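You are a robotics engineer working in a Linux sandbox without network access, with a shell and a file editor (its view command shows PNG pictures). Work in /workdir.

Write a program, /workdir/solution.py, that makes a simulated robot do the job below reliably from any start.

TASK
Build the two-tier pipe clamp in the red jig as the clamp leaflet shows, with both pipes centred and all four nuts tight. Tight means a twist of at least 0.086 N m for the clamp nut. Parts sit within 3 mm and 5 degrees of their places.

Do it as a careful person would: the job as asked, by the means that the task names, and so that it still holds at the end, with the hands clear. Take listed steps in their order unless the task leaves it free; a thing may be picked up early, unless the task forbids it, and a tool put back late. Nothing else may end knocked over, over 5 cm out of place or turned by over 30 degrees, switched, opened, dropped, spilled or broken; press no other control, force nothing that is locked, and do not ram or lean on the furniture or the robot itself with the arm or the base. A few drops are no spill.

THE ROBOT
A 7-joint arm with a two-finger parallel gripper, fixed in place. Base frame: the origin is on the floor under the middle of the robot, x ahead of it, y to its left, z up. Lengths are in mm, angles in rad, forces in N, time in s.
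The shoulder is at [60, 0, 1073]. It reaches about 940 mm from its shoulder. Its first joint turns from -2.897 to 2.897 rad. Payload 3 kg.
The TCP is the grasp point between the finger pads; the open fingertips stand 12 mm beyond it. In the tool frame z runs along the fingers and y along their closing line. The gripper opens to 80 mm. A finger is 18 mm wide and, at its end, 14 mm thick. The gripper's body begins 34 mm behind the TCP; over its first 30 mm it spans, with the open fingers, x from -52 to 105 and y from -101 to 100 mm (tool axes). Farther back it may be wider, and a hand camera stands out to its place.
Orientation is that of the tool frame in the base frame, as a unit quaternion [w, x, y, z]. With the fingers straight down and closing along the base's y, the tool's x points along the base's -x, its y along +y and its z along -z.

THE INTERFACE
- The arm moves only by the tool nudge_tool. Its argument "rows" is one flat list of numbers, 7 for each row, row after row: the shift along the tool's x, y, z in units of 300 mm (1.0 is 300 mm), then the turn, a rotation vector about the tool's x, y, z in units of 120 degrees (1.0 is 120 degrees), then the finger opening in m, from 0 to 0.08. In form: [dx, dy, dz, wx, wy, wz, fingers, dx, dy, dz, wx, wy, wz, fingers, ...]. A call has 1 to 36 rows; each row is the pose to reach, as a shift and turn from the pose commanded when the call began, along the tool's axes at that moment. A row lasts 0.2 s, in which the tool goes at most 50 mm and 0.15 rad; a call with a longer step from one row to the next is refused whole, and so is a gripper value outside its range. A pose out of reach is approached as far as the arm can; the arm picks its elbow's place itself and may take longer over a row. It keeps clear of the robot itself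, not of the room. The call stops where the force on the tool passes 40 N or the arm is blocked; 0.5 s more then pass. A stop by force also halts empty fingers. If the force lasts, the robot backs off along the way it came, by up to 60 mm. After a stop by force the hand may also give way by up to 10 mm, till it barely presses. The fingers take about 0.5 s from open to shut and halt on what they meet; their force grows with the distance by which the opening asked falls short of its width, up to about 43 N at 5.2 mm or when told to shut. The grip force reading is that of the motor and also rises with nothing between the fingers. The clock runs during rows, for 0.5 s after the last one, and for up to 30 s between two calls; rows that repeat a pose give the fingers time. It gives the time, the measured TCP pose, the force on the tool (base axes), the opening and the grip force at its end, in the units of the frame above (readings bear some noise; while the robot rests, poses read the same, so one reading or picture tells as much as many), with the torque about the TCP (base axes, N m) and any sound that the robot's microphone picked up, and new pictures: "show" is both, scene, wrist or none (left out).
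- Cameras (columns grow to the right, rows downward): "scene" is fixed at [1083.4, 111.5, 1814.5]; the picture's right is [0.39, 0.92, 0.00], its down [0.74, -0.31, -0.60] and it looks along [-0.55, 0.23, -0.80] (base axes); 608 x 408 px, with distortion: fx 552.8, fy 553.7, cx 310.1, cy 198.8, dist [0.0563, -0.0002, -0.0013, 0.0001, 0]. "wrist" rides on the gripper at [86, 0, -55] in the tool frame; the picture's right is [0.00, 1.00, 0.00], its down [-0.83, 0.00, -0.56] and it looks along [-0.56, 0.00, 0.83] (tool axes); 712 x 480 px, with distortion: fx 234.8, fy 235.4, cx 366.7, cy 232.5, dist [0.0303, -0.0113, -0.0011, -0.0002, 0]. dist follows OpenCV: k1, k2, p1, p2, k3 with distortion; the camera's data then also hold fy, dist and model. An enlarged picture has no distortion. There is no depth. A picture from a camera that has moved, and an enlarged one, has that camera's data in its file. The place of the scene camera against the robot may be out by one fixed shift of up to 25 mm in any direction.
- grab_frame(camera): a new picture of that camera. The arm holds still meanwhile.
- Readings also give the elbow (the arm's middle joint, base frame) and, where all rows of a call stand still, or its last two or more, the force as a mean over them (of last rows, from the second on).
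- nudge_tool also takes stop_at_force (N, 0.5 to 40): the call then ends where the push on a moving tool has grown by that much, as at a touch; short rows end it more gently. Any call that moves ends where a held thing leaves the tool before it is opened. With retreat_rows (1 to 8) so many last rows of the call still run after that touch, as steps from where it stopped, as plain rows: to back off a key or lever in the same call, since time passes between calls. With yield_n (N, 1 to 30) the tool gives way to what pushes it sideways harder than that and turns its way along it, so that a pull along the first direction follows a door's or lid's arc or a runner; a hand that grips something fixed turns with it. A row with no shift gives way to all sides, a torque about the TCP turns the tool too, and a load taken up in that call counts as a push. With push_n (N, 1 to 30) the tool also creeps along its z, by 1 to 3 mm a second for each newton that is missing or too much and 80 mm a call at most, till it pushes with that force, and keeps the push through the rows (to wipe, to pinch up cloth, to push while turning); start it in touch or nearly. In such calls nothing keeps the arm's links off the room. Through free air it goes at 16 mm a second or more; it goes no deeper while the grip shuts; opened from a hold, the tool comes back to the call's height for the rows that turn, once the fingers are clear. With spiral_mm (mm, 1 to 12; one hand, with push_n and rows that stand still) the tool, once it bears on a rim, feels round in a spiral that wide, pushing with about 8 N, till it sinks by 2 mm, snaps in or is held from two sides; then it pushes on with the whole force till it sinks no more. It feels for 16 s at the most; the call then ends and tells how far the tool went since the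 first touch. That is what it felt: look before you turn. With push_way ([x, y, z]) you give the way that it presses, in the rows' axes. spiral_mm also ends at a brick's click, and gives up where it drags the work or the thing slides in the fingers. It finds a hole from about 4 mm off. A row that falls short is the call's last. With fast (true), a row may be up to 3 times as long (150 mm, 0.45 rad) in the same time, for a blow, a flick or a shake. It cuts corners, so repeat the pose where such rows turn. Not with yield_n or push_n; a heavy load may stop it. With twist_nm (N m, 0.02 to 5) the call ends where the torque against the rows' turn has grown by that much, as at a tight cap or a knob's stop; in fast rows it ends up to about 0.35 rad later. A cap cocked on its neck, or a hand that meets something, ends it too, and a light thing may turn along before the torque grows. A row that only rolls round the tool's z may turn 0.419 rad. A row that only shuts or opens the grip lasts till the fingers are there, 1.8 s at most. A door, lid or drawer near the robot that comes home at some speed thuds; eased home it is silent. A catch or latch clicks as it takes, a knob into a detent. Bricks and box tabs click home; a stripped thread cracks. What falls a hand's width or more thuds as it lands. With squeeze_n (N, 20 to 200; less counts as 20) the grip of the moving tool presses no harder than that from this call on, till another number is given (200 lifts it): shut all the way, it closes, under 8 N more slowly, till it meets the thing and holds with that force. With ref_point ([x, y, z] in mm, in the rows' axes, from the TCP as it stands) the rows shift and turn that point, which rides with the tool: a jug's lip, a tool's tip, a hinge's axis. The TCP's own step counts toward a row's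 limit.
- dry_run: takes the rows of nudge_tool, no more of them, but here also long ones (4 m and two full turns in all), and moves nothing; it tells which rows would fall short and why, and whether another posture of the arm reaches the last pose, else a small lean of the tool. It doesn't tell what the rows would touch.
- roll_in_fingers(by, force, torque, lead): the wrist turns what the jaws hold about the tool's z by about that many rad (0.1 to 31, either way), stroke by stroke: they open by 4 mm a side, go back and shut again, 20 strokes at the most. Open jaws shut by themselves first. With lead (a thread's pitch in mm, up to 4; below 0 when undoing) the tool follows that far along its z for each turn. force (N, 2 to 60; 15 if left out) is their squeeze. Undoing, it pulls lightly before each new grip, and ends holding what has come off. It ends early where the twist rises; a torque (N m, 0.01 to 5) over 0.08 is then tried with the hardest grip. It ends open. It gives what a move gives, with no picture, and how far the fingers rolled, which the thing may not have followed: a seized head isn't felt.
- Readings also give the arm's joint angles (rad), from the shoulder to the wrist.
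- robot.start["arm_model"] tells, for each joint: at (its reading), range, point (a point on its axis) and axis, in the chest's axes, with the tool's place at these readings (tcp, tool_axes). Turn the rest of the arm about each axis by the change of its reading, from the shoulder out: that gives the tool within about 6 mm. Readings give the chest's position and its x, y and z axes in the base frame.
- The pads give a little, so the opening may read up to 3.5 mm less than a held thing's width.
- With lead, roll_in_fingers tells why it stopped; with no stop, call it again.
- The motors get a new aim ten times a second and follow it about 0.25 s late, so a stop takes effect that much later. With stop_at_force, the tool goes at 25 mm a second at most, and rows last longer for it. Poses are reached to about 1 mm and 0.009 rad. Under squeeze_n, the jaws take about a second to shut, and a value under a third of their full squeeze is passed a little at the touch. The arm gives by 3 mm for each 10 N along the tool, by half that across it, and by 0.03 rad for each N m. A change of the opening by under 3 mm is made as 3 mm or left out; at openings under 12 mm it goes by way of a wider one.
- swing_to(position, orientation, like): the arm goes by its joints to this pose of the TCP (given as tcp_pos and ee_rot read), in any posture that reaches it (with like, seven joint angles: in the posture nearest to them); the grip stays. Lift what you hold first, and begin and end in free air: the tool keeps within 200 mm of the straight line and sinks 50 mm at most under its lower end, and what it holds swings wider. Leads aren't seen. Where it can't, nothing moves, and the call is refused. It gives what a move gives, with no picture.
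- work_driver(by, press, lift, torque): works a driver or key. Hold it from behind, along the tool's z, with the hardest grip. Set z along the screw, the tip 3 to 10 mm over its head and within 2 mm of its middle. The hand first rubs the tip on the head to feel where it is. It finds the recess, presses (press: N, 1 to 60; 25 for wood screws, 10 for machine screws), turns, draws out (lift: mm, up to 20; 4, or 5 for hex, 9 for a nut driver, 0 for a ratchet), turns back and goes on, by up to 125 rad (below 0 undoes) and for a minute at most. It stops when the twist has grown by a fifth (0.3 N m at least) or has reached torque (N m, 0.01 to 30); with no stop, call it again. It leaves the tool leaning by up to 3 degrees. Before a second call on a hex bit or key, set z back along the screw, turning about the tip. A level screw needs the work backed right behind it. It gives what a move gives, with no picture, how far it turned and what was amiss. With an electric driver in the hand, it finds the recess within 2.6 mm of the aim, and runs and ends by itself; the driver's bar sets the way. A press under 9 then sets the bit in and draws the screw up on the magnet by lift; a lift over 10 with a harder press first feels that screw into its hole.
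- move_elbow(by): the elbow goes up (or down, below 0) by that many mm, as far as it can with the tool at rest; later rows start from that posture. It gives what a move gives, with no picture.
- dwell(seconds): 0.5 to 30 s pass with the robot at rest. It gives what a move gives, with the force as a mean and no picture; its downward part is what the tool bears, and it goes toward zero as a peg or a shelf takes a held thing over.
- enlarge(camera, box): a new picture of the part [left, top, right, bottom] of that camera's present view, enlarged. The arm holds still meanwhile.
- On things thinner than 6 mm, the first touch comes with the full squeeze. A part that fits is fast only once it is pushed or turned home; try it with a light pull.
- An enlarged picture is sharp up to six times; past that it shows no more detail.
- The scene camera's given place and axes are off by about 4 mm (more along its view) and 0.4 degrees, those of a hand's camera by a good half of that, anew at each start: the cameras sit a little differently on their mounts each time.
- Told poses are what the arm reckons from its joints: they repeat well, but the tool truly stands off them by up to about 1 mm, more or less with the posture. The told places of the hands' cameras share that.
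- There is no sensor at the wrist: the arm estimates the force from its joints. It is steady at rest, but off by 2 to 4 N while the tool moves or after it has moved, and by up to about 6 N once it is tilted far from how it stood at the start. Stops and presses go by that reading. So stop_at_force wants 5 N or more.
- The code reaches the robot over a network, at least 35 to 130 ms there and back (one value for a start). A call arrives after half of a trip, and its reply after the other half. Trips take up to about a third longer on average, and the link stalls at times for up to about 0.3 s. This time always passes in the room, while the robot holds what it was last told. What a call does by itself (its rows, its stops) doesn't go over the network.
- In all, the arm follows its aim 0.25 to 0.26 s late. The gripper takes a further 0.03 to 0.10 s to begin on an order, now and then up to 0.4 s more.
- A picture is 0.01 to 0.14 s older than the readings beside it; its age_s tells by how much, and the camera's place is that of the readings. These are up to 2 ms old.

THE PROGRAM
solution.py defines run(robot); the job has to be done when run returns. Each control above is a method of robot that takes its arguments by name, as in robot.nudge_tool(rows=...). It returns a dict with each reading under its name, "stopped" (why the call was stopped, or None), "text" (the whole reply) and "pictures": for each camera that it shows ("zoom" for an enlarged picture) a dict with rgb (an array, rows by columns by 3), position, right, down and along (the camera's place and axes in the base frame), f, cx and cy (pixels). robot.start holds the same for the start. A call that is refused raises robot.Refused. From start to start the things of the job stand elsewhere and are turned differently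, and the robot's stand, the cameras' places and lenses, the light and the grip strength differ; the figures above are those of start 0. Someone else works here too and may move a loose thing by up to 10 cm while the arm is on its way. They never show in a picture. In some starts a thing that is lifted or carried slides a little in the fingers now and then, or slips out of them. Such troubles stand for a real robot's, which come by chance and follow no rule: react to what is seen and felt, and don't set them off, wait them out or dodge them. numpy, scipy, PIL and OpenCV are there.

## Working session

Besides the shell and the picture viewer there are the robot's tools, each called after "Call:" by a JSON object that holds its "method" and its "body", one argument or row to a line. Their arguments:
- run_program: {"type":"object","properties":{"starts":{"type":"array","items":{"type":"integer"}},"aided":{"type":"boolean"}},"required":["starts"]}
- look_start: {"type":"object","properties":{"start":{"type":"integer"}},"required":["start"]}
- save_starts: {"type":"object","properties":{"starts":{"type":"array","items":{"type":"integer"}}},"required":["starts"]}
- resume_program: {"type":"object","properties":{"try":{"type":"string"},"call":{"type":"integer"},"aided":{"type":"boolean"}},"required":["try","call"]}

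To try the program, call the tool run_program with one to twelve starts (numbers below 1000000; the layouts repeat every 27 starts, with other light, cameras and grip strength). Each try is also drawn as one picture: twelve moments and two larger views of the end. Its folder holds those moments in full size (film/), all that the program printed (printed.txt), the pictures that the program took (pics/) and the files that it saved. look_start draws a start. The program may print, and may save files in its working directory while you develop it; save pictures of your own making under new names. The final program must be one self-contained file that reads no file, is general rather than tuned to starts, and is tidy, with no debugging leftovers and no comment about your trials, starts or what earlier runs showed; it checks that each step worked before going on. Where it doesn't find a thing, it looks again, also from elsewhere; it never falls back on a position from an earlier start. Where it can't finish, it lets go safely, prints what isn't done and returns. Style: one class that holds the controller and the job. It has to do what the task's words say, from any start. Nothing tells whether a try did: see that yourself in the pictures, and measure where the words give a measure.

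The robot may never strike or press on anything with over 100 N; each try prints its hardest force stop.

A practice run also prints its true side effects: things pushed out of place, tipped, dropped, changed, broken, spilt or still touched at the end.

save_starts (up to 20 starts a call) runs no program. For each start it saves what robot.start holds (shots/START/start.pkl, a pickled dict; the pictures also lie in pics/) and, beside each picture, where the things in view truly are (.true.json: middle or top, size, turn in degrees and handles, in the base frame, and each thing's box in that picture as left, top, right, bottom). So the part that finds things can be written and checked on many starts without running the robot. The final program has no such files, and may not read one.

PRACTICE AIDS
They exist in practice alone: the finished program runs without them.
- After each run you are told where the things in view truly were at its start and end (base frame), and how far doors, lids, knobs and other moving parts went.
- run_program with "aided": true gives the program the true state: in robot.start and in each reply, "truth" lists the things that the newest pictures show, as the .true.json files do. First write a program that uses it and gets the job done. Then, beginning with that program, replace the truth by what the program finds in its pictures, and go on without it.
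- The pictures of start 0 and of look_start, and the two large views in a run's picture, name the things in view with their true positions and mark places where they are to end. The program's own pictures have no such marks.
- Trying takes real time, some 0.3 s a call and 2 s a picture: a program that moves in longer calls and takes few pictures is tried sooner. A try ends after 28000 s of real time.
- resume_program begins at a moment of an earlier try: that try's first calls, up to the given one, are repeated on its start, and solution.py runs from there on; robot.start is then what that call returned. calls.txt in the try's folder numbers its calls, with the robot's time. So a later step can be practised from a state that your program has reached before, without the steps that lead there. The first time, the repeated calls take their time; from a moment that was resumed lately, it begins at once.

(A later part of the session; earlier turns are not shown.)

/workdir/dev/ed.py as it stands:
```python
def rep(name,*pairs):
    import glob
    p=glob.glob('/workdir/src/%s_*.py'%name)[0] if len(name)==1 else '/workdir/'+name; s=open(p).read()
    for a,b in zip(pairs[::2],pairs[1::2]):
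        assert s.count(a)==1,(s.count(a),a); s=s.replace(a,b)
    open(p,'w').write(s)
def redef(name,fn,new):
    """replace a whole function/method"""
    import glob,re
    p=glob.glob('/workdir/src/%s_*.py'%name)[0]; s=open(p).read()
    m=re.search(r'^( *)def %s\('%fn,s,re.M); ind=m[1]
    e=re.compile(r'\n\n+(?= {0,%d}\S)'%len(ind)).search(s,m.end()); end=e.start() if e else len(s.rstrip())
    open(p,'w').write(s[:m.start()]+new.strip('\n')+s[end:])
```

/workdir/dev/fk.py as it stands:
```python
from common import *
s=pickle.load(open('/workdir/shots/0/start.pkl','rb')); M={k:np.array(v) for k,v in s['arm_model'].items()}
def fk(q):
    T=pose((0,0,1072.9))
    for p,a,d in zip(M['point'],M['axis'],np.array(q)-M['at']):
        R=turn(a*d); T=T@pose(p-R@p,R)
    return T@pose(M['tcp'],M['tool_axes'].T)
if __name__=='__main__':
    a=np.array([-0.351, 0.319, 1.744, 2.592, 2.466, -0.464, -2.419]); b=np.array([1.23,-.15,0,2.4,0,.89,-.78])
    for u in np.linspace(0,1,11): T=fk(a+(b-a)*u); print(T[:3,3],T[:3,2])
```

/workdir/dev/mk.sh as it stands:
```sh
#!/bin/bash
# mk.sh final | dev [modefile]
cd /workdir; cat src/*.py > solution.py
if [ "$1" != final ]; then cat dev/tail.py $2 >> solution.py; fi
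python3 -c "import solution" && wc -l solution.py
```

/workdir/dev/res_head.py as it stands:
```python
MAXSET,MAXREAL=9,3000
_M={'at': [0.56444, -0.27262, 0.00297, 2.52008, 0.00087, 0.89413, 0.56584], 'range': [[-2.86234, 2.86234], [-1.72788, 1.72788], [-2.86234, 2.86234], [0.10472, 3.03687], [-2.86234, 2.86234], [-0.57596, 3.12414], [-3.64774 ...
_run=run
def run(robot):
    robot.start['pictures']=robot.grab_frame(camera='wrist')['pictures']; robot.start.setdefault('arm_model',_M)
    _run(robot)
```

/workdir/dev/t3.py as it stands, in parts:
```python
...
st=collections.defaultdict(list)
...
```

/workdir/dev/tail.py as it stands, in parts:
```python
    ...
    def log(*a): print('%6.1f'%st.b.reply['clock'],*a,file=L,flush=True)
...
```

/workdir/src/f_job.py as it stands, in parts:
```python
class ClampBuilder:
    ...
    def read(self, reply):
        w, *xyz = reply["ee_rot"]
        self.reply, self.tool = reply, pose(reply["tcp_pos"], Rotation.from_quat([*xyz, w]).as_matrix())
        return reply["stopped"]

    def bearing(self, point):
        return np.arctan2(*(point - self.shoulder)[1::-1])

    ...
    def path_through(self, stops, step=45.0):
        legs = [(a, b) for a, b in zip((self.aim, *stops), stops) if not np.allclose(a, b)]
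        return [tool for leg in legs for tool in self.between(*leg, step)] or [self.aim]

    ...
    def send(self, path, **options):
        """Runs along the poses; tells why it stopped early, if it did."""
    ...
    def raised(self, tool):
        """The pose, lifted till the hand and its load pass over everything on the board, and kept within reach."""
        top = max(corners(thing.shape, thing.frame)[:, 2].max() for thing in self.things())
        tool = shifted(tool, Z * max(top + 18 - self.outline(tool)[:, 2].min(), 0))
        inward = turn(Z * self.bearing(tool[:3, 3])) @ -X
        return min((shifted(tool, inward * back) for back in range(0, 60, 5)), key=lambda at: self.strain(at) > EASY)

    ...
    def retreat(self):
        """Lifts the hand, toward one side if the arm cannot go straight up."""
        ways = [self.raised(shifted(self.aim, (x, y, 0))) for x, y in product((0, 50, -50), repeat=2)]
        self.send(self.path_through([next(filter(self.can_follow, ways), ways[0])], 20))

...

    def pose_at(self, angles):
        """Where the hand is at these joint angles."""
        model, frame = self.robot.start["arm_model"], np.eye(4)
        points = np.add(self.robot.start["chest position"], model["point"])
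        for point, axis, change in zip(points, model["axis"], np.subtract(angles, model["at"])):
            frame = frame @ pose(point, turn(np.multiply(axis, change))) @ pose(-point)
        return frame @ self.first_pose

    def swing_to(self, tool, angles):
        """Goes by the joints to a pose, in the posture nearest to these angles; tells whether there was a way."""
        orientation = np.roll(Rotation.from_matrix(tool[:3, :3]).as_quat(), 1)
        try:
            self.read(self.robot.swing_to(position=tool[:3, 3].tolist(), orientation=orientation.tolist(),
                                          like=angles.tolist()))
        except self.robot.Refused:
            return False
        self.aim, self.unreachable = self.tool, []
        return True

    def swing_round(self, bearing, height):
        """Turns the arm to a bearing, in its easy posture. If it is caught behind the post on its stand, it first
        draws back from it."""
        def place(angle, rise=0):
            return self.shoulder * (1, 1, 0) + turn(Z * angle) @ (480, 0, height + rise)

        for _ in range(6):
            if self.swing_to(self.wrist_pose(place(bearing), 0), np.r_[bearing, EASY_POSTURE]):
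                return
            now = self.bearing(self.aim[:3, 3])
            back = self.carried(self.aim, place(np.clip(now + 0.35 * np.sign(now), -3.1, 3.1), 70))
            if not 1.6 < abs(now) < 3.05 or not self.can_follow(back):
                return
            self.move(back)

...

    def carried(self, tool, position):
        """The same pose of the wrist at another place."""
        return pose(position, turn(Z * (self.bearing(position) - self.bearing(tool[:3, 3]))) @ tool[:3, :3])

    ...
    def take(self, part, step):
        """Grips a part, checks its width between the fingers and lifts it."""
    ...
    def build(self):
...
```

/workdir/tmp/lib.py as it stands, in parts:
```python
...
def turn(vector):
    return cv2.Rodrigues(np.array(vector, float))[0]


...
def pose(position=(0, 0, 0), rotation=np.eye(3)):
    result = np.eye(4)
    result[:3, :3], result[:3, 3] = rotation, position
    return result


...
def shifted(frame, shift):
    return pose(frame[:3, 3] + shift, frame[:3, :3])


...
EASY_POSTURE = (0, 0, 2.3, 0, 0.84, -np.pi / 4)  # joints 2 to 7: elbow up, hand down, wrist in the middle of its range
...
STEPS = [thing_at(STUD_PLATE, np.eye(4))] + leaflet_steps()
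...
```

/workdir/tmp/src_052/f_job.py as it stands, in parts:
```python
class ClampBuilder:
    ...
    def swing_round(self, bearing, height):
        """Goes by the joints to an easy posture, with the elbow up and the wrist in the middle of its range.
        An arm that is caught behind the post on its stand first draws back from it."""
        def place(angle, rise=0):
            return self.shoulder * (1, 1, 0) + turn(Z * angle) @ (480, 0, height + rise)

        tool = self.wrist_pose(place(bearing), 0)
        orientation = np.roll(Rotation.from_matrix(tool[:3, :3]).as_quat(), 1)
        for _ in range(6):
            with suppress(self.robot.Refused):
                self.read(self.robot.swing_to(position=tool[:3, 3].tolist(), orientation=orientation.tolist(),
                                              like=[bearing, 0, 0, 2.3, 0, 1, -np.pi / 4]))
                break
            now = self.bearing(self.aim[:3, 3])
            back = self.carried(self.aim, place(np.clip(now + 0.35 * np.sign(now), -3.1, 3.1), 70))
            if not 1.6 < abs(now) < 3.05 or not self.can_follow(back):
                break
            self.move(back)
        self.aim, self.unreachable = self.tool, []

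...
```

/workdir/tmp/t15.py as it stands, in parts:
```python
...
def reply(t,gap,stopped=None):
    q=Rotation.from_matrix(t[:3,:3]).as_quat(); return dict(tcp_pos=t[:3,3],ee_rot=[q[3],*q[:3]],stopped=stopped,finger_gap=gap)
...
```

```bash
cd /workdir && grep -h "TWISTED\|STRAIGHT" runs/058_start63/log.txt runs/058_start178/log.txt; grep -n -A16 -m2 "TWISTED" runs/058_start63/log.txt | tail -17 | sed "s/'orientation[^]]*\]//" | cut -c1-330; grep -n swing runs/058_start63/calls.txt | head -30 | tr '\n' ';'
```

```text
  69.5 TWISTED [1.918, 0.26, -0.557, 2.552, -2.712, -0.541, 1.107] [66.0, 262.0, 843.3]
  72.3 STRAIGHT [2.053, 0.164, -0.618, 2.457, -2.498, -0.382, 1.077] [31.1, 377.6, 880.5]
  75.4 STRAIGHT [2.309, 0.129, -0.749, 2.293, -2.66, -0.276, 1.443] [9.7, 464.3, 938.0]
 112.2 TWISTED [2.093, -0.12, -0.623, 2.82, -0.538, 0.012, 0.01] [48.0, 438.0, 921.5]
 140.2 TWISTED [2.655, -0.459, -0.929, 2.897, -0.862, 0.445, -1.285] [-63.8, 345.8, 921.0]
 197.6 TWISTED [1.459, -0.173, 0.597, 2.737, 1.178, 0.298, 0.424] [-106.5, 399.0, 928.9]
 235.7 TWISTED [-0.147, -0.506, 1.19, 2.887, 0.494, 0.201, -1.735] [351.5, 280.6, 938.1]
 273.2 TWISTED [-0.073, 0.368, 1.838, 2.58, 2.098, 0.01, -1.71] [-6.3, 441.6, 935.3]
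 283.7 STRAIGHT [1.513, -0.044, 0.204, 2.265, 0.017, 0.916, -0.796] [-16.1, 506.8, 1017.1]
 335.2 TWISTED [1.121, -0.312, 0.853, 2.845, 1.449, 0.297, -1.705] [-25.8, 379.6, 918.9]
 368.9 TWISTED [1.747, -0.145, -0.824, 2.737, -0.984, 0.178, -0.504] [276.0, 385.5, 925.7]
  71.0 TWISTED [1.922, 0.244, -0.744, 2.56, 2.478, 0.016, -2.304] [286.3, 321.8, 840.7]
  81.9 STRAIGHT [1.1, -0.045, -0.14, 2.269, -0.007, 0.911, -0.777] [354.1, 419.7, 1017.5]
 114.2 TWISTED [1.204, -0.29, 0.094, 2.88, 1.449, 0.202, -0.4] [209.4, 352.2, 931.4]
 146.7 TWISTED [1.88, -0.227, -0.515, 2.77, -1.541, 0.38, -0.127] [120.8, 413.1, 932.5]
 177.5 TWISTED [1.703, -0.328, -0.747, 2.885, -1.025, 0.314, -0.623] [225.6, 342.5, 918.5]
 219.8 TWISTED [2.187, -0.251, -0.843, 2.803, -1.096, 0.251, -0.897] [88.5, 411.9, 924.4]
 251.4 TWISTED [2.728, -0.661, -1.105, 2.944, -1.002, 0.599, 0.154] [-50.1, 318.5, 914.6]
 292.7 TWISTED [-0.195, -0.325, 1.096, 2.728, 1.47, 0.518, -0.965] [344.8, 318.6, 927.0]
95: 112.2 TWISTED [2.093, -0.12, -0.623, 2.82, -0.538, 0.012, 0.01] [48.0, 438.0, 921.5]
96- 112.2   v33 fit green half shell m0.78 d [-0.  -0.   0.2] a2.0 at [-3.2 -0.   5.2] y-179.7 t142.3
97- 112.2  set down [-210.   -14.    15.5] y120.0 t0.4 cpu 0.1
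98- 117.0   felt short 0.0 F [0.2, 0.7, -0.7]
99- 118.0 SETBACK RuntimeError('the green half shell could not be fitted as it was held')
100- 120.1  grasp green half shell [-209.8  -14.    14.5] y120.0 t0.0 grip [0.  0.  8.5] y180.0 t180.0 w 70 awk 0.6 strain 0.0 lean 0.00 cost 1.8 wt -0.3 cpu 0.1
101- 123.2   v34 settle green half shell m0.92 d [-0.3  0.1 -0.3] a0.0 at [-22.  433.7 758.3] y126.4 t0.0
102- 123.2  grasp green half shell [-210.1  -13.9   14.3] y120.1 t0.0 grip [0.  0.  8.5] y180.0 t180.0 w 70 awk 0.6 strain 0.0 lean 0.00 cost 1.1 wt -0.3 cpu 0.1
103- 128.6   felt short 0.0 F [0.1, 0.5, 1.8]
104- 131.5  taken gap 69.3 q [ 1.9 -0.  -0.2  2.6  0.   0.6 -0.4]
105- 131.5    call swing_to {'position': [-17.611216569052658, 454.38414752900604, 919.02487225882], , 'like': [1.9951174972914152, 0.04114285714285714, -0.24559140792592382, 2.584285714285714, -0.30019099883196826, 0.44104616402758934, -0.36999624240828866]} ->  t 132.7 tcp [-17.5, 454.4, 919.2] F [0.3, -1.0, -0.8] T [-0.13, 0.
106- 132.7    call swing_to {'position': [-26.143433223107536, 468.57618550780313, 923.1084326280672], , 'like': [2.06823499458283, 0.08428571428571428, -0.3271828158518476, 2.5785714285714283, -0.6033819976639365, 0.3230923280551786, -0.29099248481657725]} ->  t 133.8 tcp [-26.4, 468.3, 923.0] F [0.6, -0.5, -1.4] T [-0.04, 0.1,
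107- 133.8    call swing_to {'position': [-43.56423008496017, 471.14941987241946, 925.7158927045245], , 'like': [2.1413524918742457, 0.12742857142857142, -0.40877422377777145, 2.5728571428571425, -0.9065729964959047, 0.20513849208276796, -0.2119887272248659]} ->  t 134.9 tcp [-43.1, 471.3, 925.5] F [0.9, -1.5, -0.5] T [-0.07, 0.
108- 134.9    call swing_to {'position': [-63.33616734847379, 459.0763983875097, 926.9282417054056], , 'like': [2.2144699891656607, 0.17057142857142857, -0.4903656317036953, 2.567142857142857, -1.2097639953278732, 0.08718465611035725, -0.13298496963315454]} ->  t 136.0 tcp [-63.2, 458.7, 927.1] F [1.5, -2.3, -1.0] T [0.1, 0.22, 
109- 136.0    call swing_to {'position': [-77.81806299687884, 432.01700416445726, 926.71743712729], , 'like': [2.2875874864570758, 0.21371428571428572, -0.5719570396296191, 2.5614285714285714, -1.5129549941598415, -0.03076917986205341, -0.05398121204144318]} ->  t 137.2 tcp [-77.1, 431.6, 926.9] F [0.1, -0.7, 0.1] T [-0.11, 0.05
110- 137.2    call swing_to {'position': [-79.87001350497563, 392.64269014619344, 924.9191429563277], , 'like': [2.360704983748491, 0.25685714285714284, -0.6535484475555429, 2.5557142857142856, -1.8161459929918096, -0.14872301583446412, 0.025022545550268227]} ->  t 139.0 tcp [-80.1, 392.8, 925.0] F [0.8, -1.2, 0.2] T [-0.03, 0.2
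111- 139.0    call swing_to {'position': [-64.48851550993136, 346.3420221272344, 921.2820087505752], , 'like': [2.4338224810399063, 0.3, -0.7351398554814668, 2.55, -2.119336991823778, -0.26667685180687484, 0.10402630314197947]} ->  t 140.2 tcp [-63.8, 345.8, 921.0] F [-0.5, -1.1, 0.1] T [-0.15, -0.03, -0.13] gap 69.3 q7 -1.285
57:57 61.6 s swing_to;58:58 62.9 s swing_to;59:59 64.0 s swing_to;60:60 65.1 s swing_to;61:61 67.0 s swing_to;62:62 68.3 s swing_to;63:63 69.5 s swing_to;67:67 72.3 s swing_to;74:74 75.4 s swing_to;113:113 107.2 s swing_to;114:114 108.3 s swing_to;115:115 109.4 s swing_to;116:116 110.7 s swing_to;117:117 112.2 s swing_to;137:137 132.7 s swing_to;138:138 133.8 s swing_to;139:139 134.9 s swing_to;140:140 136.0 s swing_to;141:141 137.2 s swing_to;142:142 139.0 s swing_to;143:143 140.2 s swing_to;222:222 194.2 s swing_to;223:223 195.2 s swing_to;224:224 196.5 s swing_to;225:225 197.6 s swing_to;259:259 228.9 s swing_to;260:260 230.0 s swing_to;261:261 231.1 s swing_to;262:262 232.8 s swing_to;263:263 234.4 s swing_to;
```

```bash
cd /workdir/dev && python3 -c "
from fk import *
a=np.array([1.918, 0.26, -0.557, 2.552, -2.712, -0.541, 1.107]); b=np.r_[1.55,EASY_POSTURE]
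for q in np.linspace(a,b,7): T=fk(q); print(q,T[:3,3],T[:3,2],np.arccos(-T[2,2]).round(2))
"; cd ..; grep -n -A8 -m1 "TWISTED" runs/058_start63/log.txt | sed "s/'orientation[^]]*\]//;s/'like[^]]*\]//" | cut -c1-250; sed -n 62,76p runs/058_start63/calls.txt | tr '\n' ';'
```

```text
[ 1.92  0.26 -0.56  2.55 -2.71 -0.54  1.11] [ 65.67 261.83 843.26] [-0.1  -0.11 -0.99] 0.15
[ 1.86  0.22 -0.46  2.51 -2.26 -0.31  0.79] [ 30.33 376.92 850.4 ] [-0.1   0.25 -0.96] 0.27
[ 1.8   0.17 -0.37  2.47 -1.81 -0.08  0.48] [ 37.07 476.5  885.44] [ 0.04  0.47 -0.88] 0.49
[ 1.73  0.13 -0.28  2.43 -1.36  0.15  0.16] [ 70.85 537.05 927.05] [ 0.23  0.5  -0.83] 0.59
[ 1.67  0.09 -0.19  2.38 -0.9   0.38 -0.15] [103.96 553.61 957.71] [ 0.34  0.37 -0.86] 0.53
[ 1.61  0.04 -0.09  2.34 -0.45  0.61 -0.47] [108.84 538.55 973.78] [ 0.26  0.17 -0.95] 0.32
[ 1.55  0.    0.    2.3   0.    0.84 -0.79] [ 70.68 512.11 987.7 ] [ 0.  0. -1.] 0.0
52:  69.5 TWISTED [1.918, 0.26, -0.557, 2.552, -2.712, -0.541, 1.107] [66.0, 262.0, 843.3]
53-  69.5   v27 fit stud plate m0.55 d [-0.   0.  -0.2] a0.6 at [-10.1   0.  -39.9] y-179.9 t179.5
54-  69.5   v27 best_fit stud plate m0.61 d [-2.5 -0.  -0. ] a0.0 at [-12.6   0.  -39.9] y-179.9 t179.5
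55-  71.2    call swing_to {'position': [31.375989271664082, 377.564174264715, 880.3260161023051], , } ->  t 72.3 tcp [31.1, 377.6, 880.5] F [-0.2, 0.1, -5.9] T [0.04, 0.1, 0.0] gap 59.7 q7 1.077
56-  72.3 STRAIGHT [2.053, 0.164, -0.618, 2.457, -2.498, -0.382, 1.077] [31.1, 377.6, 880.5]
57-  72.3    DRY would fall short: row 4, 5, 6, 7, 8 (row 4: joint 5, 6 at its end (1 is at the shoulder); short by 11.0 mm and 0.035 rad; another posture of the arm reaches the last pose)
58-  72.3    DRY would fall short: row 5, 6, 7, 8, 9, 10, 11, 12, 13 (row 5: joint 5, 6 at its end (1 is at the shoulder); short by 2.0 mm and 0.157 rad; another posture of the arm reaches the last pose)
59-  72.3    DRY would fall short: row 9, 10, 11, 12, 13 (row 9: joint 5, 6 at its end (1 is at the shoulder); short by 2.0 mm and 0.105 rad; another posture of the arm reaches the last pose)
60-  72.3    DRY would fall short: row 7, 8, 9, 10, 11, 12, 13, 14, 15 (row 7: joint 5, 6 at its end (1 is at the shoulder); short by 1.0 mm and 0.087 rad; another posture of the arm reaches the last pose)
62 68.3 s swing_to;63 69.5 s swing_to;64 69.6 s enlarge;65 70.4 s dry_run;66 71.2 s nudge_tool;67 72.3 s swing_to;68 72.8 s dry_run;69 73.0 s dry_run;70 73.0 s dry_run;71 73.1 s dry_run;72 73.4 s dry_run;73 74.2 s nudge_tool;74 75.4 s swing_to;75 76.0 s dry_run;76 76.1 s dry_run;
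```

```bash
cd /workdir && cat dev/res_head.py - > dev/m_res63.py <<'E'
def fk(q):
    T=pose((0,0,1072.9))
    for p,a,d in zip(np.array(_M['point']),np.array(_M['axis']),np.array(q)-_M['at']):
        R=turn(a*d); T=T@pose(p-R@p,R)
    return T@pose(_M['tcp'],np.array(_M['tool_axes']).T)
def MODE(b,log):
    np.set_printoptions(precision=2)
    r=b.robot; b.read(r.dwell(seconds=0.5)); b.opening=0
    Q=lambda: np.array(b.reply['joint angles'])
    def rows_to(e,n=6):
        for left in range(n,0,-1):
            q=Q()+(e-Q())/left
            t=shifted(fk(q),Z*max(0,900-fk(q)[2,3]))
            print(' rows',b.send(b.path_through([t])),Q())
    e=np.r_[1.55,EASY_POSTURE]
    rows_to(e)
    for goal in ([1.9,.3,-.6,2.55,2.6,-.5,-2.3],[1.9,.3,-.6,2.55,-2.6,-.5,1]):
        print('twist',goal); rows_to(np.array(goal)); print('back'); rows_to(e)
E
dev/mk.sh dev dev/m_res63.py
```

```text
1858 solution.py
```

Call:
{"method": "resume_program", "body": {
  "try": "058_start63",
  "call": 63
}}

```text
start 63: the program ran to its end; ended at 112 s after 32 calls; force stops 0; side effects: wp foot is still touched; picture: runs/059_start63/film.png
truly, at the start (base frame, mm): red clamp jig middle [185.0, 471.0, 760.0], turned 6.0 degrees; stud plate middle [174.0, 581.0, 807.0], turned 6.0 degrees; green half shell middle [124.0, 295.0, 756.0], turned 98.0 degrees; green half shell middle [-126.0, 335.0, 750.0], turned -150.0 degrees; thick steel pipe middle [198.0, 357.0, 761.0], turned -84.0 degrees; green half shell middle [-56.0, 334.0, 759.0], turned 6.0 degrees; green half shell middle [52.0, 452.0, 759.0], turned 6.0 degrees; gold spacer plate middle [332.0, 377.0, 759.0], turned 6.0 degrees; gold spacer plate middle [391.0, 383.0, 759.0], turned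 6.0 degrees; black half shell middle [9.0, 353.0, 757.0], turned 155.0 degrees; black half shell middle [-134.0, 474.0, 753.0], turned 119.0 degrees; thin steel pipe middle [362.0, 601.0, 758.0], turned 96.0 degrees; black half shell middle [40.0, 556.0, 757.0], turned 6.0 degrees; silver cover plate middle [321.0, 476.0, 760.0], turned 6.0 degrees; silver cover plate middle [380.0, 483.0, 760.0], turned 6.0 degrees; clamp nut middle [236.0, 286.0, 744.0], turned 49.0 degrees
truly, at the end (base frame, mm): red clamp jig middle [185.0, 471.0, 760.0], turned 6.0 degrees; stud plate middle [64.0, 519.0, 1028.0], turned 134.0 degrees; green half shell middle [124.0, 295.0, 756.0], turned 98.0 degrees; green half shell middle [-126.0, 335.0, 750.0], turned -150.0 degrees; thick steel pipe middle [198.0, 357.0, 761.0], turned -84.0 degrees; green half shell middle [-56.0, 334.0, 759.0], turned 6.0 degrees; green half shell middle [52.0, 452.0, 759.0], turned 6.0 degrees; gold spacer plate middle [332.0, 377.0, 759.0], turned 6.0 degrees; gold spacer plate middle [391.0, 383.0, 759.0], turned 6.0 degrees; black half shell middle [9.0, 353.0, 757.0], turned 155.0 degrees; black half shell middle [-134.0, 474.0, 753.0], turned 119.0 degrees; thin steel pipe middle [362.0, 601.0, 758.0], turned 96.0 degrees; black half shell middle [40.0, 556.0, 757.0], turned 6.0 degrees; black half shell middle [-19.0, 550.0, 757.0], turned 6.0 degrees; silver cover plate middle [321.0, 476.0, 760.0], turned 6.0 degrees; silver cover plate middle [380.0, 483.0, 760.0], turned 6.0 degrees
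 rows None [ 2.01  0.11 -0.53  2.43 -2.67 -0.41  1.27]
 rows None [ 1.91  0.1  -0.37  2.33 -2.47 -0.17  1.24]
 rows None [ 2.71  0.28 -1.18  2.17 -2.3  -0.13  1.35]
 rows None [ 2.19  0.17 -0.65  2.22 -1.54  0.21  0.63]
 rows None [ 2.09  0.09 -0.55  2.26 -0.73  0.51 -0.11]
 rows None [ 2.02 -0.   -0.48  2.3   0.    0.84 -0.79]
twist [1.9, 0.3, -0.6, 2.55, 2.6, -0.5, -2.3]
 rows None [ 1.98  0.05 -0.48  2.34  0.44  0.62 -1.04]
 rows None [ 1.91  0.1  -0.45  2.39  0.86  0.39 -1.29]
 rows None [ 1.92  0.15 -0.5   2.43  1.29  0.17 -1.53]
 rows None [ 1.85  0.19 -0.47  2.47  1.7  -0.07 -1.77]
 rows None [ 1.21  0.14  0.13  2.51  2.08 -0.43 -2.04]
 rows None [ 2.29  0.27 -1.06  2.52  2.8  -0.57 -2.58]
back
 rows None [ 2.23  0.26 -0.98  2.46  2.48 -0.32 -2.44]
 rows None [ 1.73  0.19 -0.47  2.33  2.37 -0.15 -2.57]
 rows None [ 1.25  0.14  0.09  2.3   1.81  0.04 -2.19]
 rows None [ 1.27  0.09  0.14  2.31  1.2   0.3  -1.71]
 rows None [ 1.33  0.05  0.15  2.3   0.59  0.57 -1.24]
 rows None [ 1.36  0.    0.18  2.3  -0.01  0.84 -0.78]
twist [1.9, 0.3, -0.6, 2.55, -2.6, -0.5, 1]
 rows None [ 1.34  0.05  0.16  2.35 -0.45  0.61 -0.47]
 rows None [ 1.35  0.1   0.11  2.38 -0.9   0.39 -0.16]
 rows None [ 1.37  0.15  0.05  2.42 -1.35  0.18  0.14]
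 rows None [ 1.32  0.09  0.07  2.59 -1.3  -0.01 -0.06]
 rows None [-0.33  0.5   1.66  2.8  -1.24  0.3  -0.42]
 rows None [-0.8   0.87  1.96  2.99 -0.91  0.94 -0.88]
back
 rows None [-0.57  0.81  1.87  2.87 -0.65  1.09 -0.88]
 rows None [-0.34  0.72  1.76  2.75 -0.46  1.21 -0.84]
 rows None [-0.14  0.62  1.62  2.63 -0.35  1.29 -0.76]
 rows None [ 0.03  0.53  1.49  2.51 -0.31  1.33 -0.65]
 rows None [ 0.2   0.46  1.35  2.38 -0.38  1.24 -0.52]
 rows None [ 0.01  0.34  1.57  2.28 -0.43  0.91 -0.47]
built 0 real 43 []
```

```bash
cd /workdir && python3 - <<'E'
import sys,re; sys.path.insert(0,'dev')
from ed import *
old=open('tmp/src_052/f_job.py').read()
sr=old[old.index('    def swing_round'):old.index('    def carried')]
s=open('src/f_job.py').read()
s=s[:s.index('    def pose_at')]+sr.replace('''Goes by the joints to an easy posture, with the elbow up and the wrist in the middle of its range.''','Goes by the joints to a bearing and height, in the easy posture.').replace('like=[bearing, 0, 0, 2.3, 0, 1, -np.pi / 4]','like=[bearing, *EASY_POSTURE]')+'''    def pose_at(self, angles):
        """Where the hand is at these joint angles."""
        model, frame = self.robot.start["arm_model"], np.eye(4)
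        points = np.add(self.robot.start["chest position"], model["point"])
        for point, axis, change in zip(points, model["axis"], np.subtract(angles, model["at"])):
            frame = frame @ pose(point, turn(np.multiply(axis, change))) @ pose(-point)
        return frame @ self.first_pose

    def straighten(self):
        """Leads a twisted arm back to the easy posture, along the way that its joints would take."""
        self.retreat()
        easy, self.unreachable = np.r_[self.bearing(self.aim[:3, 3]), EASY_POSTURE], []
        for share in 1 / np.arange(6, 0, -1):
            angles = share * easy + np.multiply(1 - share, self.reply["joint angles"])
            self.send(self.path_through([self.raised(self.pose_at(angles))]))
            if self.reply["stopped"]:
                break

'''+s[s.index('    def carried'):]
open('src/f_job.py','w').write(s)
E
cat > dev/m_twist.py <<'E'
MAXSET,MAXREAL=9,4000
def MODE(b,log):
    del STEPS[7:]
    b.check_pipes=lambda:None; b.is_built=lambda:False
    rng=np.random.default_rng(int(abs(b.first_pose[0,3])*10)); take=b.take; st=b.straighten; Q=lambda: np.array(b.reply['joint angles'])
    def twisted(part,step):
        take(part,step); st(); s=rng.choice((-1,1)); be=b.bearing(b.aim[:3,3]); q3=rng.uniform(-1,1)
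        goal=np.array([be-q3*.92,0.35,q3,2.45,s*rng.uniform(2.2,2.8),rng.uniform(-.55,.1),-.78-s*rng.uniform(0.5,2.5)])
        for left in range(8,0,-1): b.send(b.path_through([shifted(b.raised(b.pose_at(Q()+(goal-Q())/left)),5*Z)]))
        log('TWISTED',b.reply['joint angles'],b.reply['tcp_pos'])
    def straighten():
        a=Q(); st(); log('STRAIGHT',b.reply['joint angles'],b.reply['tcp_pos']); print(a,'->',Q())
    b.take=twisted; b.straighten=straighten
    b.build()
E
dev/mk.sh dev dev/m_twist.py; diff tmp/src_052/f_job.py src/f_job.py
```

```text
1845 solution.py
7c7
<         self.aim, self.opening = self.tool, WIDE_OPEN
---
>         self.first_pose, self.aim, self.opening = self.tool, self.tool, WIDE_OPEN
143a144,145
>         if self.board is not None and abs(self.reply["joint angles"][4]) > WRIST_FLIPPED:
>             self.straighten()
167c169
<         """Goes by the joints to an easy posture, with the elbow up and the wrist in the middle of its range.
---
>         """Goes by the joints to a bearing and height, in the easy posture.
177c179
<                                               like=[bearing, 0, 0, 2.3, 0, 1, -np.pi / 4]))
---
>                                               like=[bearing, *EASY_POSTURE]))
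185a188,205
>     def pose_at(self, angles):
>         """Where the hand is at these joint angles."""
>         model, frame = self.robot.start["arm_model"], np.eye(4)
>         points = np.add(self.robot.start["chest position"], model["point"])
>         for point, axis, change in zip(points, model["axis"], np.subtract(angles, model["at"])):
>             frame = frame @ pose(point, turn(np.multiply(axis, change))) @ pose(-point)
>         return frame @ self.first_pose
> 
>     def straighten(self):
>         """Leads a twisted arm back to the easy posture, along the way that its joints would take."""
>         self.retreat()
>         easy, self.unreachable = np.r_[self.bearing(self.aim[:3, 3]), EASY_POSTURE], []
>         for share in 1 / np.arange(6, 0, -1):
>             angles = share * easy + np.multiply(1 - share, self.reply["joint angles"])
>             self.send(self.path_through([self.raised(self.pose_at(angles))]))
>             if self.reply["stopped"]:
>                 break
> 
659,661c679,681
<         """Lays the held part on a free spot, from where it can be taken in a better way."""
<         for _ in range(10):
<             target = self.plan_setting_down(step)
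---
>         """Lays the held part on a free spot, from where it can be taken in a better way, or else back where it was."""
>         for tries_left in reversed(range(11)):
>             target = self.plan_setting_down(step) if tries_left else self.held.taken_at
881a902,903
>             if tries_left in (3, 6):
>                 self.straighten()
```

Call:
{"method": "run_program", "body": {
  "starts": [178,63,84,92]
}}

```text
start 178: the program ran to its end; ended at 347 s after 342 calls; force stops 0; side effects: none; picture: runs/060_start178/film.png
truly, at the start (base frame, mm): red clamp jig middle [276.0, 478.0, 760.0], turned -2.0 degrees; stud plate middle [280.0, 588.0, 807.0], turned -2.0 degrees; green half shell middle [168.0, 307.0, 755.0], turned -110.0 degrees; green half shell middle [82.0, 321.0, 758.0], turned 30.0 degrees; thick steel pipe middle [271.0, 364.0, 761.0], turned -93.0 degrees; green half shell middle [16.0, 379.0, 759.0], turned -2.0 degrees; green half shell middle [141.0, 479.0, 759.0], turned -2.0 degrees; gold spacer plate middle [406.0, 363.0, 759.0], turned -2.0 degrees; gold spacer plate middle [466.0, 360.0, 759.0], turned -2.0 degrees; black half shell middle [-81.0, 647.0, 748.0], turned 146.0 degrees; black half shell middle [-17.0, 458.0, 757.0], turned 70.0 degrees; thin steel pipe middle [470.0, 580.0, 758.0], turned 88.0 degrees; black half shell middle [145.0, 584.0, 757.0], turned -2.0 degrees; black half shell middle [85.0, 587.0, 757.0], turned -2.0 degrees; silver cover plate middle [410.0, 463.0, 760.0], turned -2.0 degrees; silver cover plate middle [470.0, 460.0, 760.0], turned -2.0 degrees
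truly, at the end (base frame, mm): red clamp jig middle [276.0, 478.0, 760.0], turned -2.0 degrees; stud plate middle [275.0, 479.0, 815.0], turned -2.0 degrees; green half shell middle [225.0, 481.0, 782.0], turned 178.0 degrees; green half shell middle [326.0, 477.0, 782.0], turned 178.0 degrees; thick steel pipe middle [275.0, 479.0, 792.0], turned -92.0 degrees; green half shell middle [325.0, 477.0, 802.0], turned 179.0 degrees; green half shell middle [225.0, 480.0, 802.0], turned 177.0 degrees; gold spacer plate middle [225.0, 482.0, 814.0], turned 178.0 degrees; gold spacer plate middle [466.0, 360.0, 759.0], turned -2.0 degrees; black half shell middle [-81.0, 647.0, 748.0], turned 146.0 degrees; black half shell middle [-20.0, 459.0, 756.0], turned 69.0 degrees; thin steel pipe middle [470.0, 580.0, 758.0], turned 88.0 degrees; black half shell middle [145.0, 584.0, 757.0], turned -2.0 degrees; black half shell middle [85.0, 587.0, 757.0], turned -2.0 degrees; silver cover plate middle [410.0, 463.0, 760.0], turned -2.0 degrees; silver cover plate middle [470.0, 460.0, 760.0], turned -2.0 degrees
[ 1.6  0.3 -0.4  2.5  2.6 -0.1 -2.5] -> [ 1.1 -0.  -0.1  2.3 -0.   0.8 -0.8]
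The clamp is built and its four nuts are tight.
built 7 real 460 []

start 63: the program ran to its end; ended at 415 s after 392 calls; force stops 0; side effects: none; picture: runs/060_start63/film.png
truly, at the start (base frame, mm): red clamp jig middle [185.0, 471.0, 760.0], turned 6.0 degrees; stud plate middle [174.0, 581.0, 807.0], turned 6.0 degrees; green half shell middle [124.0, 295.0, 756.0], turned 98.0 degrees; green half shell middle [-126.0, 335.0, 750.0], turned -150.0 degrees; thick steel pipe middle [198.0, 357.0, 761.0], turned -84.0 degrees; green half shell middle [-56.0, 334.0, 759.0], turned 6.0 degrees; green half shell middle [52.0, 452.0, 759.0], turned 6.0 degrees; gold spacer plate middle [332.0, 377.0, 759.0], turned 6.0 degrees; gold spacer plate middle [391.0, 383.0, 759.0], turned 6.0 degrees; black half shell middle [9.0, 353.0, 757.0], turned 155.0 degrees; black half shell middle [-134.0, 474.0, 753.0], turned 119.0 degrees; thin steel pipe middle [362.0, 601.0, 758.0], turned 96.0 degrees; black half shell middle [40.0, 556.0, 757.0], turned 6.0 degrees; silver cover plate middle [321.0, 476.0, 760.0], turned 6.0 degrees; silver cover plate middle [380.0, 483.0, 760.0], turned 6.0 degrees; clamp nut middle [236.0, 286.0, 744.0], turned 49.0 degrees
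truly, at the end (base frame, mm): red clamp jig middle [185.0, 471.0, 760.0], turned 6.0 degrees; stud plate middle [186.0, 471.0, 815.0], turned -174.0 degrees; green half shell middle [236.0, 477.0, 782.0], turned 7.0 degrees; green half shell middle [137.0, 465.0, 782.0], turned -173.0 degrees; thick steel pipe middle [186.0, 471.0, 792.0], turned -83.0 degrees; green half shell middle [137.0, 466.0, 802.0], turned 7.0 degrees; green half shell middle [235.0, 477.0, 802.0], turned 7.0 degrees; gold spacer plate middle [236.0, 478.0, 814.0], turned -174.0 degrees; gold spacer plate middle [391.0, 383.0, 759.0], turned 6.0 degrees; black half shell middle [9.0, 353.0, 757.0], turned 155.0 degrees; black half shell middle [-134.0, 474.0, 753.0], turned 119.0 degrees; thin steel pipe middle [362.0, 601.0, 758.0], turned 96.0 degrees; black half shell middle [40.0, 556.0, 757.0], turned 6.0 degrees; black half shell middle [-19.0, 550.0, 757.0], turned 6.0 degrees; silver cover plate middle [321.0, 476.0, 760.0], turned 6.0 degrees; silver cover plate middle [380.0, 483.0, 760.0], turned 6.0 degrees
Going for the green half shell again: the green half shell was no longer where it had been seen.
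The clamp is built and its four nuts are tight.
built 7 real 520 ['5:gone']

start 84: the program ran to its end; ended at 429 s after 386 calls; force stops 0; side effects: none; picture: runs/060_start84/film.png
truly, at the start (base frame, mm): red clamp jig middle [250.0, 650.0, 760.0], turned 6.0 degrees; stud plate middle [239.0, 760.0, 807.0], turned 6.0 degrees; green half shell middle [126.0, 537.0, 759.0], turned 6.0 degrees; green half shell middle [-55.0, 759.0, 759.0], turned -116.0 degrees; thick steel pipe middle [261.0, 536.0, 761.0], turned -85.0 degrees; green half shell middle [6.0, 516.0, 759.0], turned 6.0 degrees; green half shell middle [116.0, 632.0, 759.0], turned 6.0 degrees; gold spacer plate middle [395.0, 554.0, 759.0], turned 6.0 degrees; gold spacer plate middle [454.0, 560.0, 759.0], turned 6.0 degrees; black half shell middle [-10.0, 664.0, 757.0], turned 145.0 degrees; black half shell middle [-95.0, 470.0, 748.0], turned 8.0 degrees; thin steel pipe middle [428.0, 778.0, 758.0], turned 96.0 degrees; black half shell middle [106.0, 737.0, 757.0], turned 6.0 degrees; black half shell middle [46.0, 731.0, 757.0], turned 6.0 degrees; silver cover plate middle [385.0, 653.0, 760.0], turned 6.0 degrees; silver cover plate middle [445.0, 659.0, 760.0], turned 6.0 degrees
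truly, at the end (base frame, mm): red clamp jig middle [250.0, 650.0, 760.0], turned 6.0 degrees; stud plate middle [249.0, 650.0, 815.0], turned -175.0 degrees; green half shell middle [299.0, 656.0, 782.0], turned -175.0 degrees; green half shell middle [199.0, 646.0, 782.0], turned 5.0 degrees; thick steel pipe middle [249.0, 651.0, 792.0], turned 95.0 degrees; green half shell middle [199.0, 646.0, 802.0], turned 5.0 degrees; green half shell middle [300.0, 656.0, 802.0], turned 5.0 degrees; gold spacer plate middle [299.0, 656.0, 814.0], turned 6.0 degrees; gold spacer plate middle [454.0, 560.0, 759.0], turned 6.0 degrees; black half shell middle [-10.0, 664.0, 757.0], turned 145.0 degrees; black half shell middle [-95.0, 470.0, 748.0], turned 8.0 degrees; thin steel pipe middle [428.0, 778.0, 758.0], turned 96.0 degrees; black half shell middle [106.0, 737.0, 757.0], turned 6.0 degrees; black half shell middle [46.0, 731.0, 757.0], turned 6.0 degrees; silver cover plate middle [385.0, 653.0, 760.0], turned 6.0 degrees; silver cover plate middle [445.0, 659.0, 760.0], turned 6.0 degrees
[-1.4 -0.   2.7  2.3 -2.8 -0.1  0.5] -> [-1.  -0.   2.4  2.3  0.   0.8 -0.8]
The clamp is built and its four nuts are tight.
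built 7 real 552 []

start 92: the program ran to its end; ended at 373 s after 363 calls; force stops 0; side effects: none; picture: runs/060_start92/film.png
truly, at the start (base frame, mm): red clamp jig middle [384.0, 426.0, 760.0], turned -7.0 degrees; stud plate middle [397.0, 535.0, 807.0], turned -7.0 degrees; green half shell middle [236.0, 333.0, 759.0], turned -7.0 degrees; green half shell middle [155.0, 562.0, 759.0], turned 171.0 degrees; thick steel pipe middle [370.0, 312.0, 761.0], turned -97.0 degrees; green half shell middle [117.0, 348.0, 759.0], turned -7.0 degrees; green half shell middle [249.0, 437.0, 759.0], turned -7.0 degrees; gold spacer plate middle [504.0, 300.0, 759.0], turned -7.0 degrees; gold spacer plate middle [564.0, 293.0, 759.0], turned -7.0 degrees; black half shell middle [137.0, 460.0, 757.0], turned -93.0 degrees; black half shell middle [94.0, 558.0, 753.0], turned -2.0 degrees; thin steel pipe middle [586.0, 512.0, 758.0], turned 83.0 degrees; black half shell middle [262.0, 542.0, 757.0], turned -7.0 degrees; black half shell middle [202.0, 549.0, 757.0], turned -7.0 degrees; silver cover plate middle [516.0, 400.0, 760.0], turned -7.0 degrees; silver cover plate middle [576.0, 392.0, 760.0], turned -7.0 degrees
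truly, at the end (base frame, mm): red clamp jig middle [384.0, 426.0, 760.0], turned -7.0 degrees; stud plate middle [384.0, 426.0, 815.0], turned 173.0 degrees; green half shell middle [335.0, 433.0, 782.0], turned -7.0 degrees; green half shell middle [434.0, 421.0, 782.0], turned -7.0 degrees; thick steel pipe middle [385.0, 427.0, 792.0], turned 83.0 degrees; green half shell middle [434.0, 421.0, 802.0], turned 173.0 degrees; green half shell middle [334.0, 433.0, 802.0], turned 174.0 degrees; gold spacer plate middle [335.0, 431.0, 814.0], turned 174.0 degrees; gold spacer plate middle [564.0, 293.0, 759.0], turned -7.0 degrees; black half shell middle [137.0, 460.0, 757.0], turned -93.0 degrees; black half shell middle [94.0, 558.0, 753.0], turned -3.0 degrees; thin steel pipe middle [586.0, 512.0, 758.0], turned 83.0 degrees; black half shell middle [262.0, 542.0, 757.0], turned -7.0 degrees; black half shell middle [202.0, 549.0, 757.0], turned -7.0 degrees; silver cover plate middle [516.0, 400.0, 760.0], turned -7.0 degrees; silver cover plate middle [576.0, 392.0, 760.0], turned -7.0 degrees
[ 0.8  0.2  0.2  2.6 -2.1 -0.4  0.5] -> [ 1.4 -0.   0.   2.3  0.   0.8 -0.8]
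The clamp is built and its four nuts are tight.
built 7 real 494 []
```

```bash
cd /workdir && dev/mk.sh dev
```

```text
1831 solution.py
```

Call:
{"method": "run_program", "body": {
  "starts": [176,178,179]
}}

```text
start 176: the program ran to its end; ended at 1087 s after 656 calls; force stops 0; side effects: none; picture: runs/061_start176/film.png
truly, at the start (base frame, mm): red clamp jig middle [306.0, 437.0, 760.0], turned -4.0 degrees; stud plate middle [313.0, 547.0, 807.0], turned -4.0 degrees; green half shell middle [163.0, 337.0, 759.0], turned -4.0 degrees; green half shell middle [103.0, 341.0, 759.0], turned -4.0 degrees; thick steel pipe middle [298.0, 323.0, 761.0], turned -94.0 degrees; green half shell middle [44.0, 346.0, 759.0], turned -4.0 degrees; green half shell middle [171.0, 442.0, 759.0], turned -4.0 degrees; gold spacer plate middle [433.0, 318.0, 759.0], turned -4.0 degrees; gold spacer plate middle [493.0, 314.0, 759.0], turned -4.0 degrees; black half shell middle [37.0, 514.0, 757.0], turned -142.0 degrees; black half shell middle [-38.0, 402.0, 748.0], turned -27.0 degrees; thin steel pipe middle [503.0, 534.0, 758.0], turned 86.0 degrees; black half shell middle [178.0, 547.0, 757.0], turned -4.0 degrees; black half shell middle [118.0, 551.0, 757.0], turned -4.0 degrees; silver cover plate middle [440.0, 418.0, 760.0], turned -4.0 degrees; silver cover plate middle [500.0, 414.0, 760.0], turned -4.0 degrees
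truly, at the end (base frame, mm): red clamp jig middle [306.0, 437.0, 760.0], turned -4.0 degrees; stud plate middle [307.0, 437.0, 815.0], turned -4.0 degrees; green half shell middle [257.0, 441.0, 782.0], turned -4.0 degrees; green half shell middle [357.0, 433.0, 782.0], turned -4.0 degrees; thick steel pipe middle [307.0, 437.0, 791.0], turned 86.0 degrees; green half shell middle [357.0, 433.0, 802.0], turned -4.0 degrees; green half shell middle [257.0, 441.0, 802.0], turned -4.0 degrees; gold spacer plate middle [257.0, 441.0, 814.0], turned -5.0 degrees; gold spacer plate middle [357.0, 433.0, 814.0], turned -5.0 degrees; black half shell middle [257.0, 441.0, 824.0], turned 175.0 degrees; black half shell middle [357.0, 432.0, 824.0], turned 175.0 degrees; thin steel pipe middle [306.0, 436.0, 831.0], turned -95.0 degrees; black half shell middle [257.0, 440.0, 840.0], turned -4.0 degrees; black half shell middle [357.0, 432.0, 840.0], turned -5.0 degrees; silver cover plate middle [258.0, 441.0, 851.0], turned -4.0 degrees; silver cover plate middle [357.0, 434.0, 851.0], turned -5.0 degrees
Going for the gold spacer plate again: stopped in row 4: the held thing left the tool.
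Going for the silver cover plate again: stopped in row 4: the held thing left the tool.
Going for the nut again: the nut could not be fitted as it was held.
The clamp is built and its four nuts are tight.
built 19 real 3148 ['6:slip', '14:slip', '16:staged']

start 178: the program ran to its end; ended at 1102 s after 628 calls; force stops 0; side effects: none; picture: runs/061_start178/film.png
truly, at the start (base frame, mm): red clamp jig middle [276.0, 478.0, 760.0], turned -2.0 degrees; stud plate middle [280.0, 588.0, 807.0], turned -2.0 degrees; green half shell middle [168.0, 307.0, 755.0], turned -110.0 degrees; green half shell middle [82.0, 321.0, 758.0], turned 30.0 degrees; thick steel pipe middle [271.0, 364.0, 761.0], turned -93.0 degrees; green half shell middle [16.0, 379.0, 759.0], turned -2.0 degrees; green half shell middle [141.0, 479.0, 759.0], turned -2.0 degrees; gold spacer plate middle [406.0, 363.0, 759.0], turned -2.0 degrees; gold spacer plate middle [466.0, 360.0, 759.0], turned -2.0 degrees; black half shell middle [-81.0, 647.0, 748.0], turned 146.0 degrees; black half shell middle [-17.0, 458.0, 757.0], turned 70.0 degrees; thin steel pipe middle [470.0, 580.0, 758.0], turned 88.0 degrees; black half shell middle [145.0, 584.0, 757.0], turned -2.0 degrees; black half shell middle [85.0, 587.0, 757.0], turned -2.0 degrees; silver cover plate middle [410.0, 463.0, 760.0], turned -2.0 degrees; silver cover plate middle [470.0, 460.0, 760.0], turned -2.0 degrees
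truly, at the end (base frame, mm): red clamp jig middle [276.0, 478.0, 760.0], turned -3.0 degrees; stud plate middle [276.0, 478.0, 815.0], turned -3.0 degrees; green half shell middle [226.0, 479.0, 782.0], turned -3.0 degrees; green half shell middle [325.0, 475.0, 782.0], turned -3.0 degrees; thick steel pipe middle [276.0, 477.0, 791.0], turned 88.0 degrees; green half shell middle [325.0, 475.0, 802.0], turned -2.0 degrees; green half shell middle [225.0, 480.0, 802.0], turned -3.0 degrees; gold spacer plate middle [226.0, 480.0, 814.0], turned -3.0 degrees; gold spacer plate middle [325.0, 475.0, 814.0], turned -2.0 degrees; black half shell middle [326.0, 476.0, 824.0], turned -2.0 degrees; black half shell middle [226.0, 480.0, 824.0], turned 178.0 degrees; thin steel pipe middle [275.0, 478.0, 831.0], turned 88.0 degrees; black half shell middle [226.0, 480.0, 840.0], turned -3.0 degrees; black half shell middle [325.0, 476.0, 840.0], turned -2.0 degrees; silver cover plate middle [226.0, 480.0, 851.0], turned -3.0 degrees; silver cover plate middle [325.0, 476.0, 851.0], turned -3.0 degrees
Going for the nut again: the nut could not be fitted as it was held.
The clamp is built and its four nuts are tight.
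built 19 real 3111 ['16:staged']

start 179: the program ran to its end; ended at 1092 s after 610 calls; force stops 0; side effects: none; picture: runs/061_start179/film.png
truly, at the start (base frame, mm): red clamp jig middle [385.0, 491.0, 760.0], turned -47.0 degrees; stud plate middle [466.0, 566.0, 807.0], turned -47.0 degrees; green half shell middle [213.0, 516.0, 759.0], turned -47.0 degrees; green half shell middle [149.0, 532.0, 759.0], turned 141.0 degrees; thick steel pipe middle [301.0, 413.0, 761.0], turned -138.0 degrees; green half shell middle [131.0, 604.0, 759.0], turned -47.0 degrees; green half shell middle [290.0, 587.0, 759.0], turned -47.0 degrees; gold spacer plate middle [396.0, 318.0, 759.0], turned -47.0 degrees; gold spacer plate middle [437.0, 274.0, 759.0], turned -47.0 degrees; black half shell middle [289.0, 778.0, 757.0], turned 176.0 degrees; black half shell middle [138.0, 698.0, 752.0], turned 161.0 degrees; thin steel pipe middle [595.0, 427.0, 758.0], turned 43.0 degrees; black half shell middle [367.0, 658.0, 757.0], turned -47.0 degrees; black half shell middle [326.0, 702.0, 757.0], turned -47.0 degrees; silver cover plate middle [469.0, 386.0, 760.0], turned -47.0 degrees; silver cover plate middle [510.0, 341.0, 760.0], turned -47.0 degrees
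truly, at the end (base frame, mm): red clamp jig middle [385.0, 491.0, 760.0], turned -47.0 degrees; stud plate middle [385.0, 490.0, 815.0], turned -47.0 degrees; green half shell middle [351.0, 527.0, 782.0], turned -47.0 degrees; green half shell middle [419.0, 453.0, 782.0], turned 133.0 degrees; thick steel pipe middle [384.0, 491.0, 791.0], turned 43.0 degrees; green half shell middle [419.0, 453.0, 802.0], turned -47.0 degrees; green half shell middle [351.0, 527.0, 802.0], turned -47.0 degrees; gold spacer plate middle [351.0, 527.0, 814.0], turned -49.0 degrees; gold spacer plate middle [419.0, 453.0, 814.0], turned -48.0 degrees; black half shell middle [350.0, 527.0, 824.0], turned 133.0 degrees; black half shell middle [419.0, 454.0, 824.0], turned 133.0 degrees; thin steel pipe middle [385.0, 490.0, 831.0], turned -137.0 degrees; black half shell middle [350.0, 527.0, 840.0], turned -47.0 degrees; black half shell middle [419.0, 454.0, 840.0], turned -48.0 degrees; silver cover plate middle [351.0, 527.0, 851.0], turned -49.0 degrees; silver cover plate middle [419.0, 453.0, 851.0], turned -48.0 degrees
Going for the nut again: the nut could not be fitted as it was held.
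The clamp is built and its four nuts are tight.
built 19 real 2895 ['15:staged']
```

```bash
cd /workdir; grep -H "call .*->" runs/0[2-6]*/log.txt | grep -v "stop_at_force\|push_n" | grep -i "force\|blocked" | cut -c1-260 | head -20; echo; grep -h "call roll" runs/0[3-6]*/log.txt | sed 's/.*-> //; s/ t [0-9].*//; s/[0-9.]\+/N/g' | sort | uniq -c; ls runs/052_start179 runs/052_start179/film; awk '{t=$2; if ($4=="roll_in_fingers") printf "%s:%.0f ", $1, t-p; p=t}' runs/052_start176/calls.txt; echo; awk '{t=$2; if ($4=="roll_in_fingers") printf "%s:%.0f ", $1, t-p; p=t}' runs/052_start179/calls.txt; cat runs/052_start176/printed.txt
```

```text
runs/023_start100/log.txt:  97.1    call nudge_tool {} -> stopped in row 3: the force on the tool passed its limit at 43 N (the  t 98.6 tcp [371.4, 446.6, 809.5] F [-0.7, -1.7, 1.0] T [0.25, 0.07, 0.03] gap 69.8 q7 -0.412
runs/060_start84/log.txt: 196.2    call nudge_tool {} -> stopped in row 1: the arm was blocked (arm near the robot's body); the t 196.9 tcp [-102.2, 737.3, 1028.7] F [-0.2, 1.5, -1.3] T [-0.04, -0.08, -0.06] gap 69.1 q7 0.639
runs/060_start84/log.txt: 210.8    call nudge_tool {} -> stopped in row 1: the arm was blocked (arm near the robot's body); the t 211.5 tcp [-105.9, 736.3, 1033.7] F [-0.2, 1.2, 0.8] T [-0.04, 0.02, -0.08] gap 69.1 q7 0.623
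runs/060_start84/log.txt: 211.5    call nudge_tool {} -> stopped in row 1: the arm was blocked (arm near the robot's body); the t 212.2 tcp [-105.9, 736.3, 1033.7] F [-0.3, 1.2, 0.8] T [-0.02, 0.02, -0.07] gap 69.1 q7 0.623

     92 
      4 it has come off its thread and is still held
    180 the twist at the wrist rose to the torque asked for
runs/052_start179:
calls.txt
film
film.png
pics
printed.txt
solution.py

runs/052_start179/film:
00_0s.png
01_33s.png
02_82s.png
03_118s.png
04_163s.png
05_229s.png
06_354s.png
07_486s.png
08_598s.png
09_747s.png
10_1013s.png
11_1223s.png
510:49 513:63 516:11 562:50 566:63 569:11 593:49 596:63 599:11 672:49 676:64 679:10 
595:49 599:57 602:11 630:49 633:63 636:11 659:49 662:63 665:11 692:51 695:64 698:43 Going for the gold spacer plate again: stopped in row 4: the held thing left the tool.
Going for the nut again: the nut could not be fitted as it was held.
Going for the nut again: the nut could not be fitted as it was held.
Going for the nut again: the nut could not be fitted as it was held.
The clamp is built and its four nuts are tight.
```

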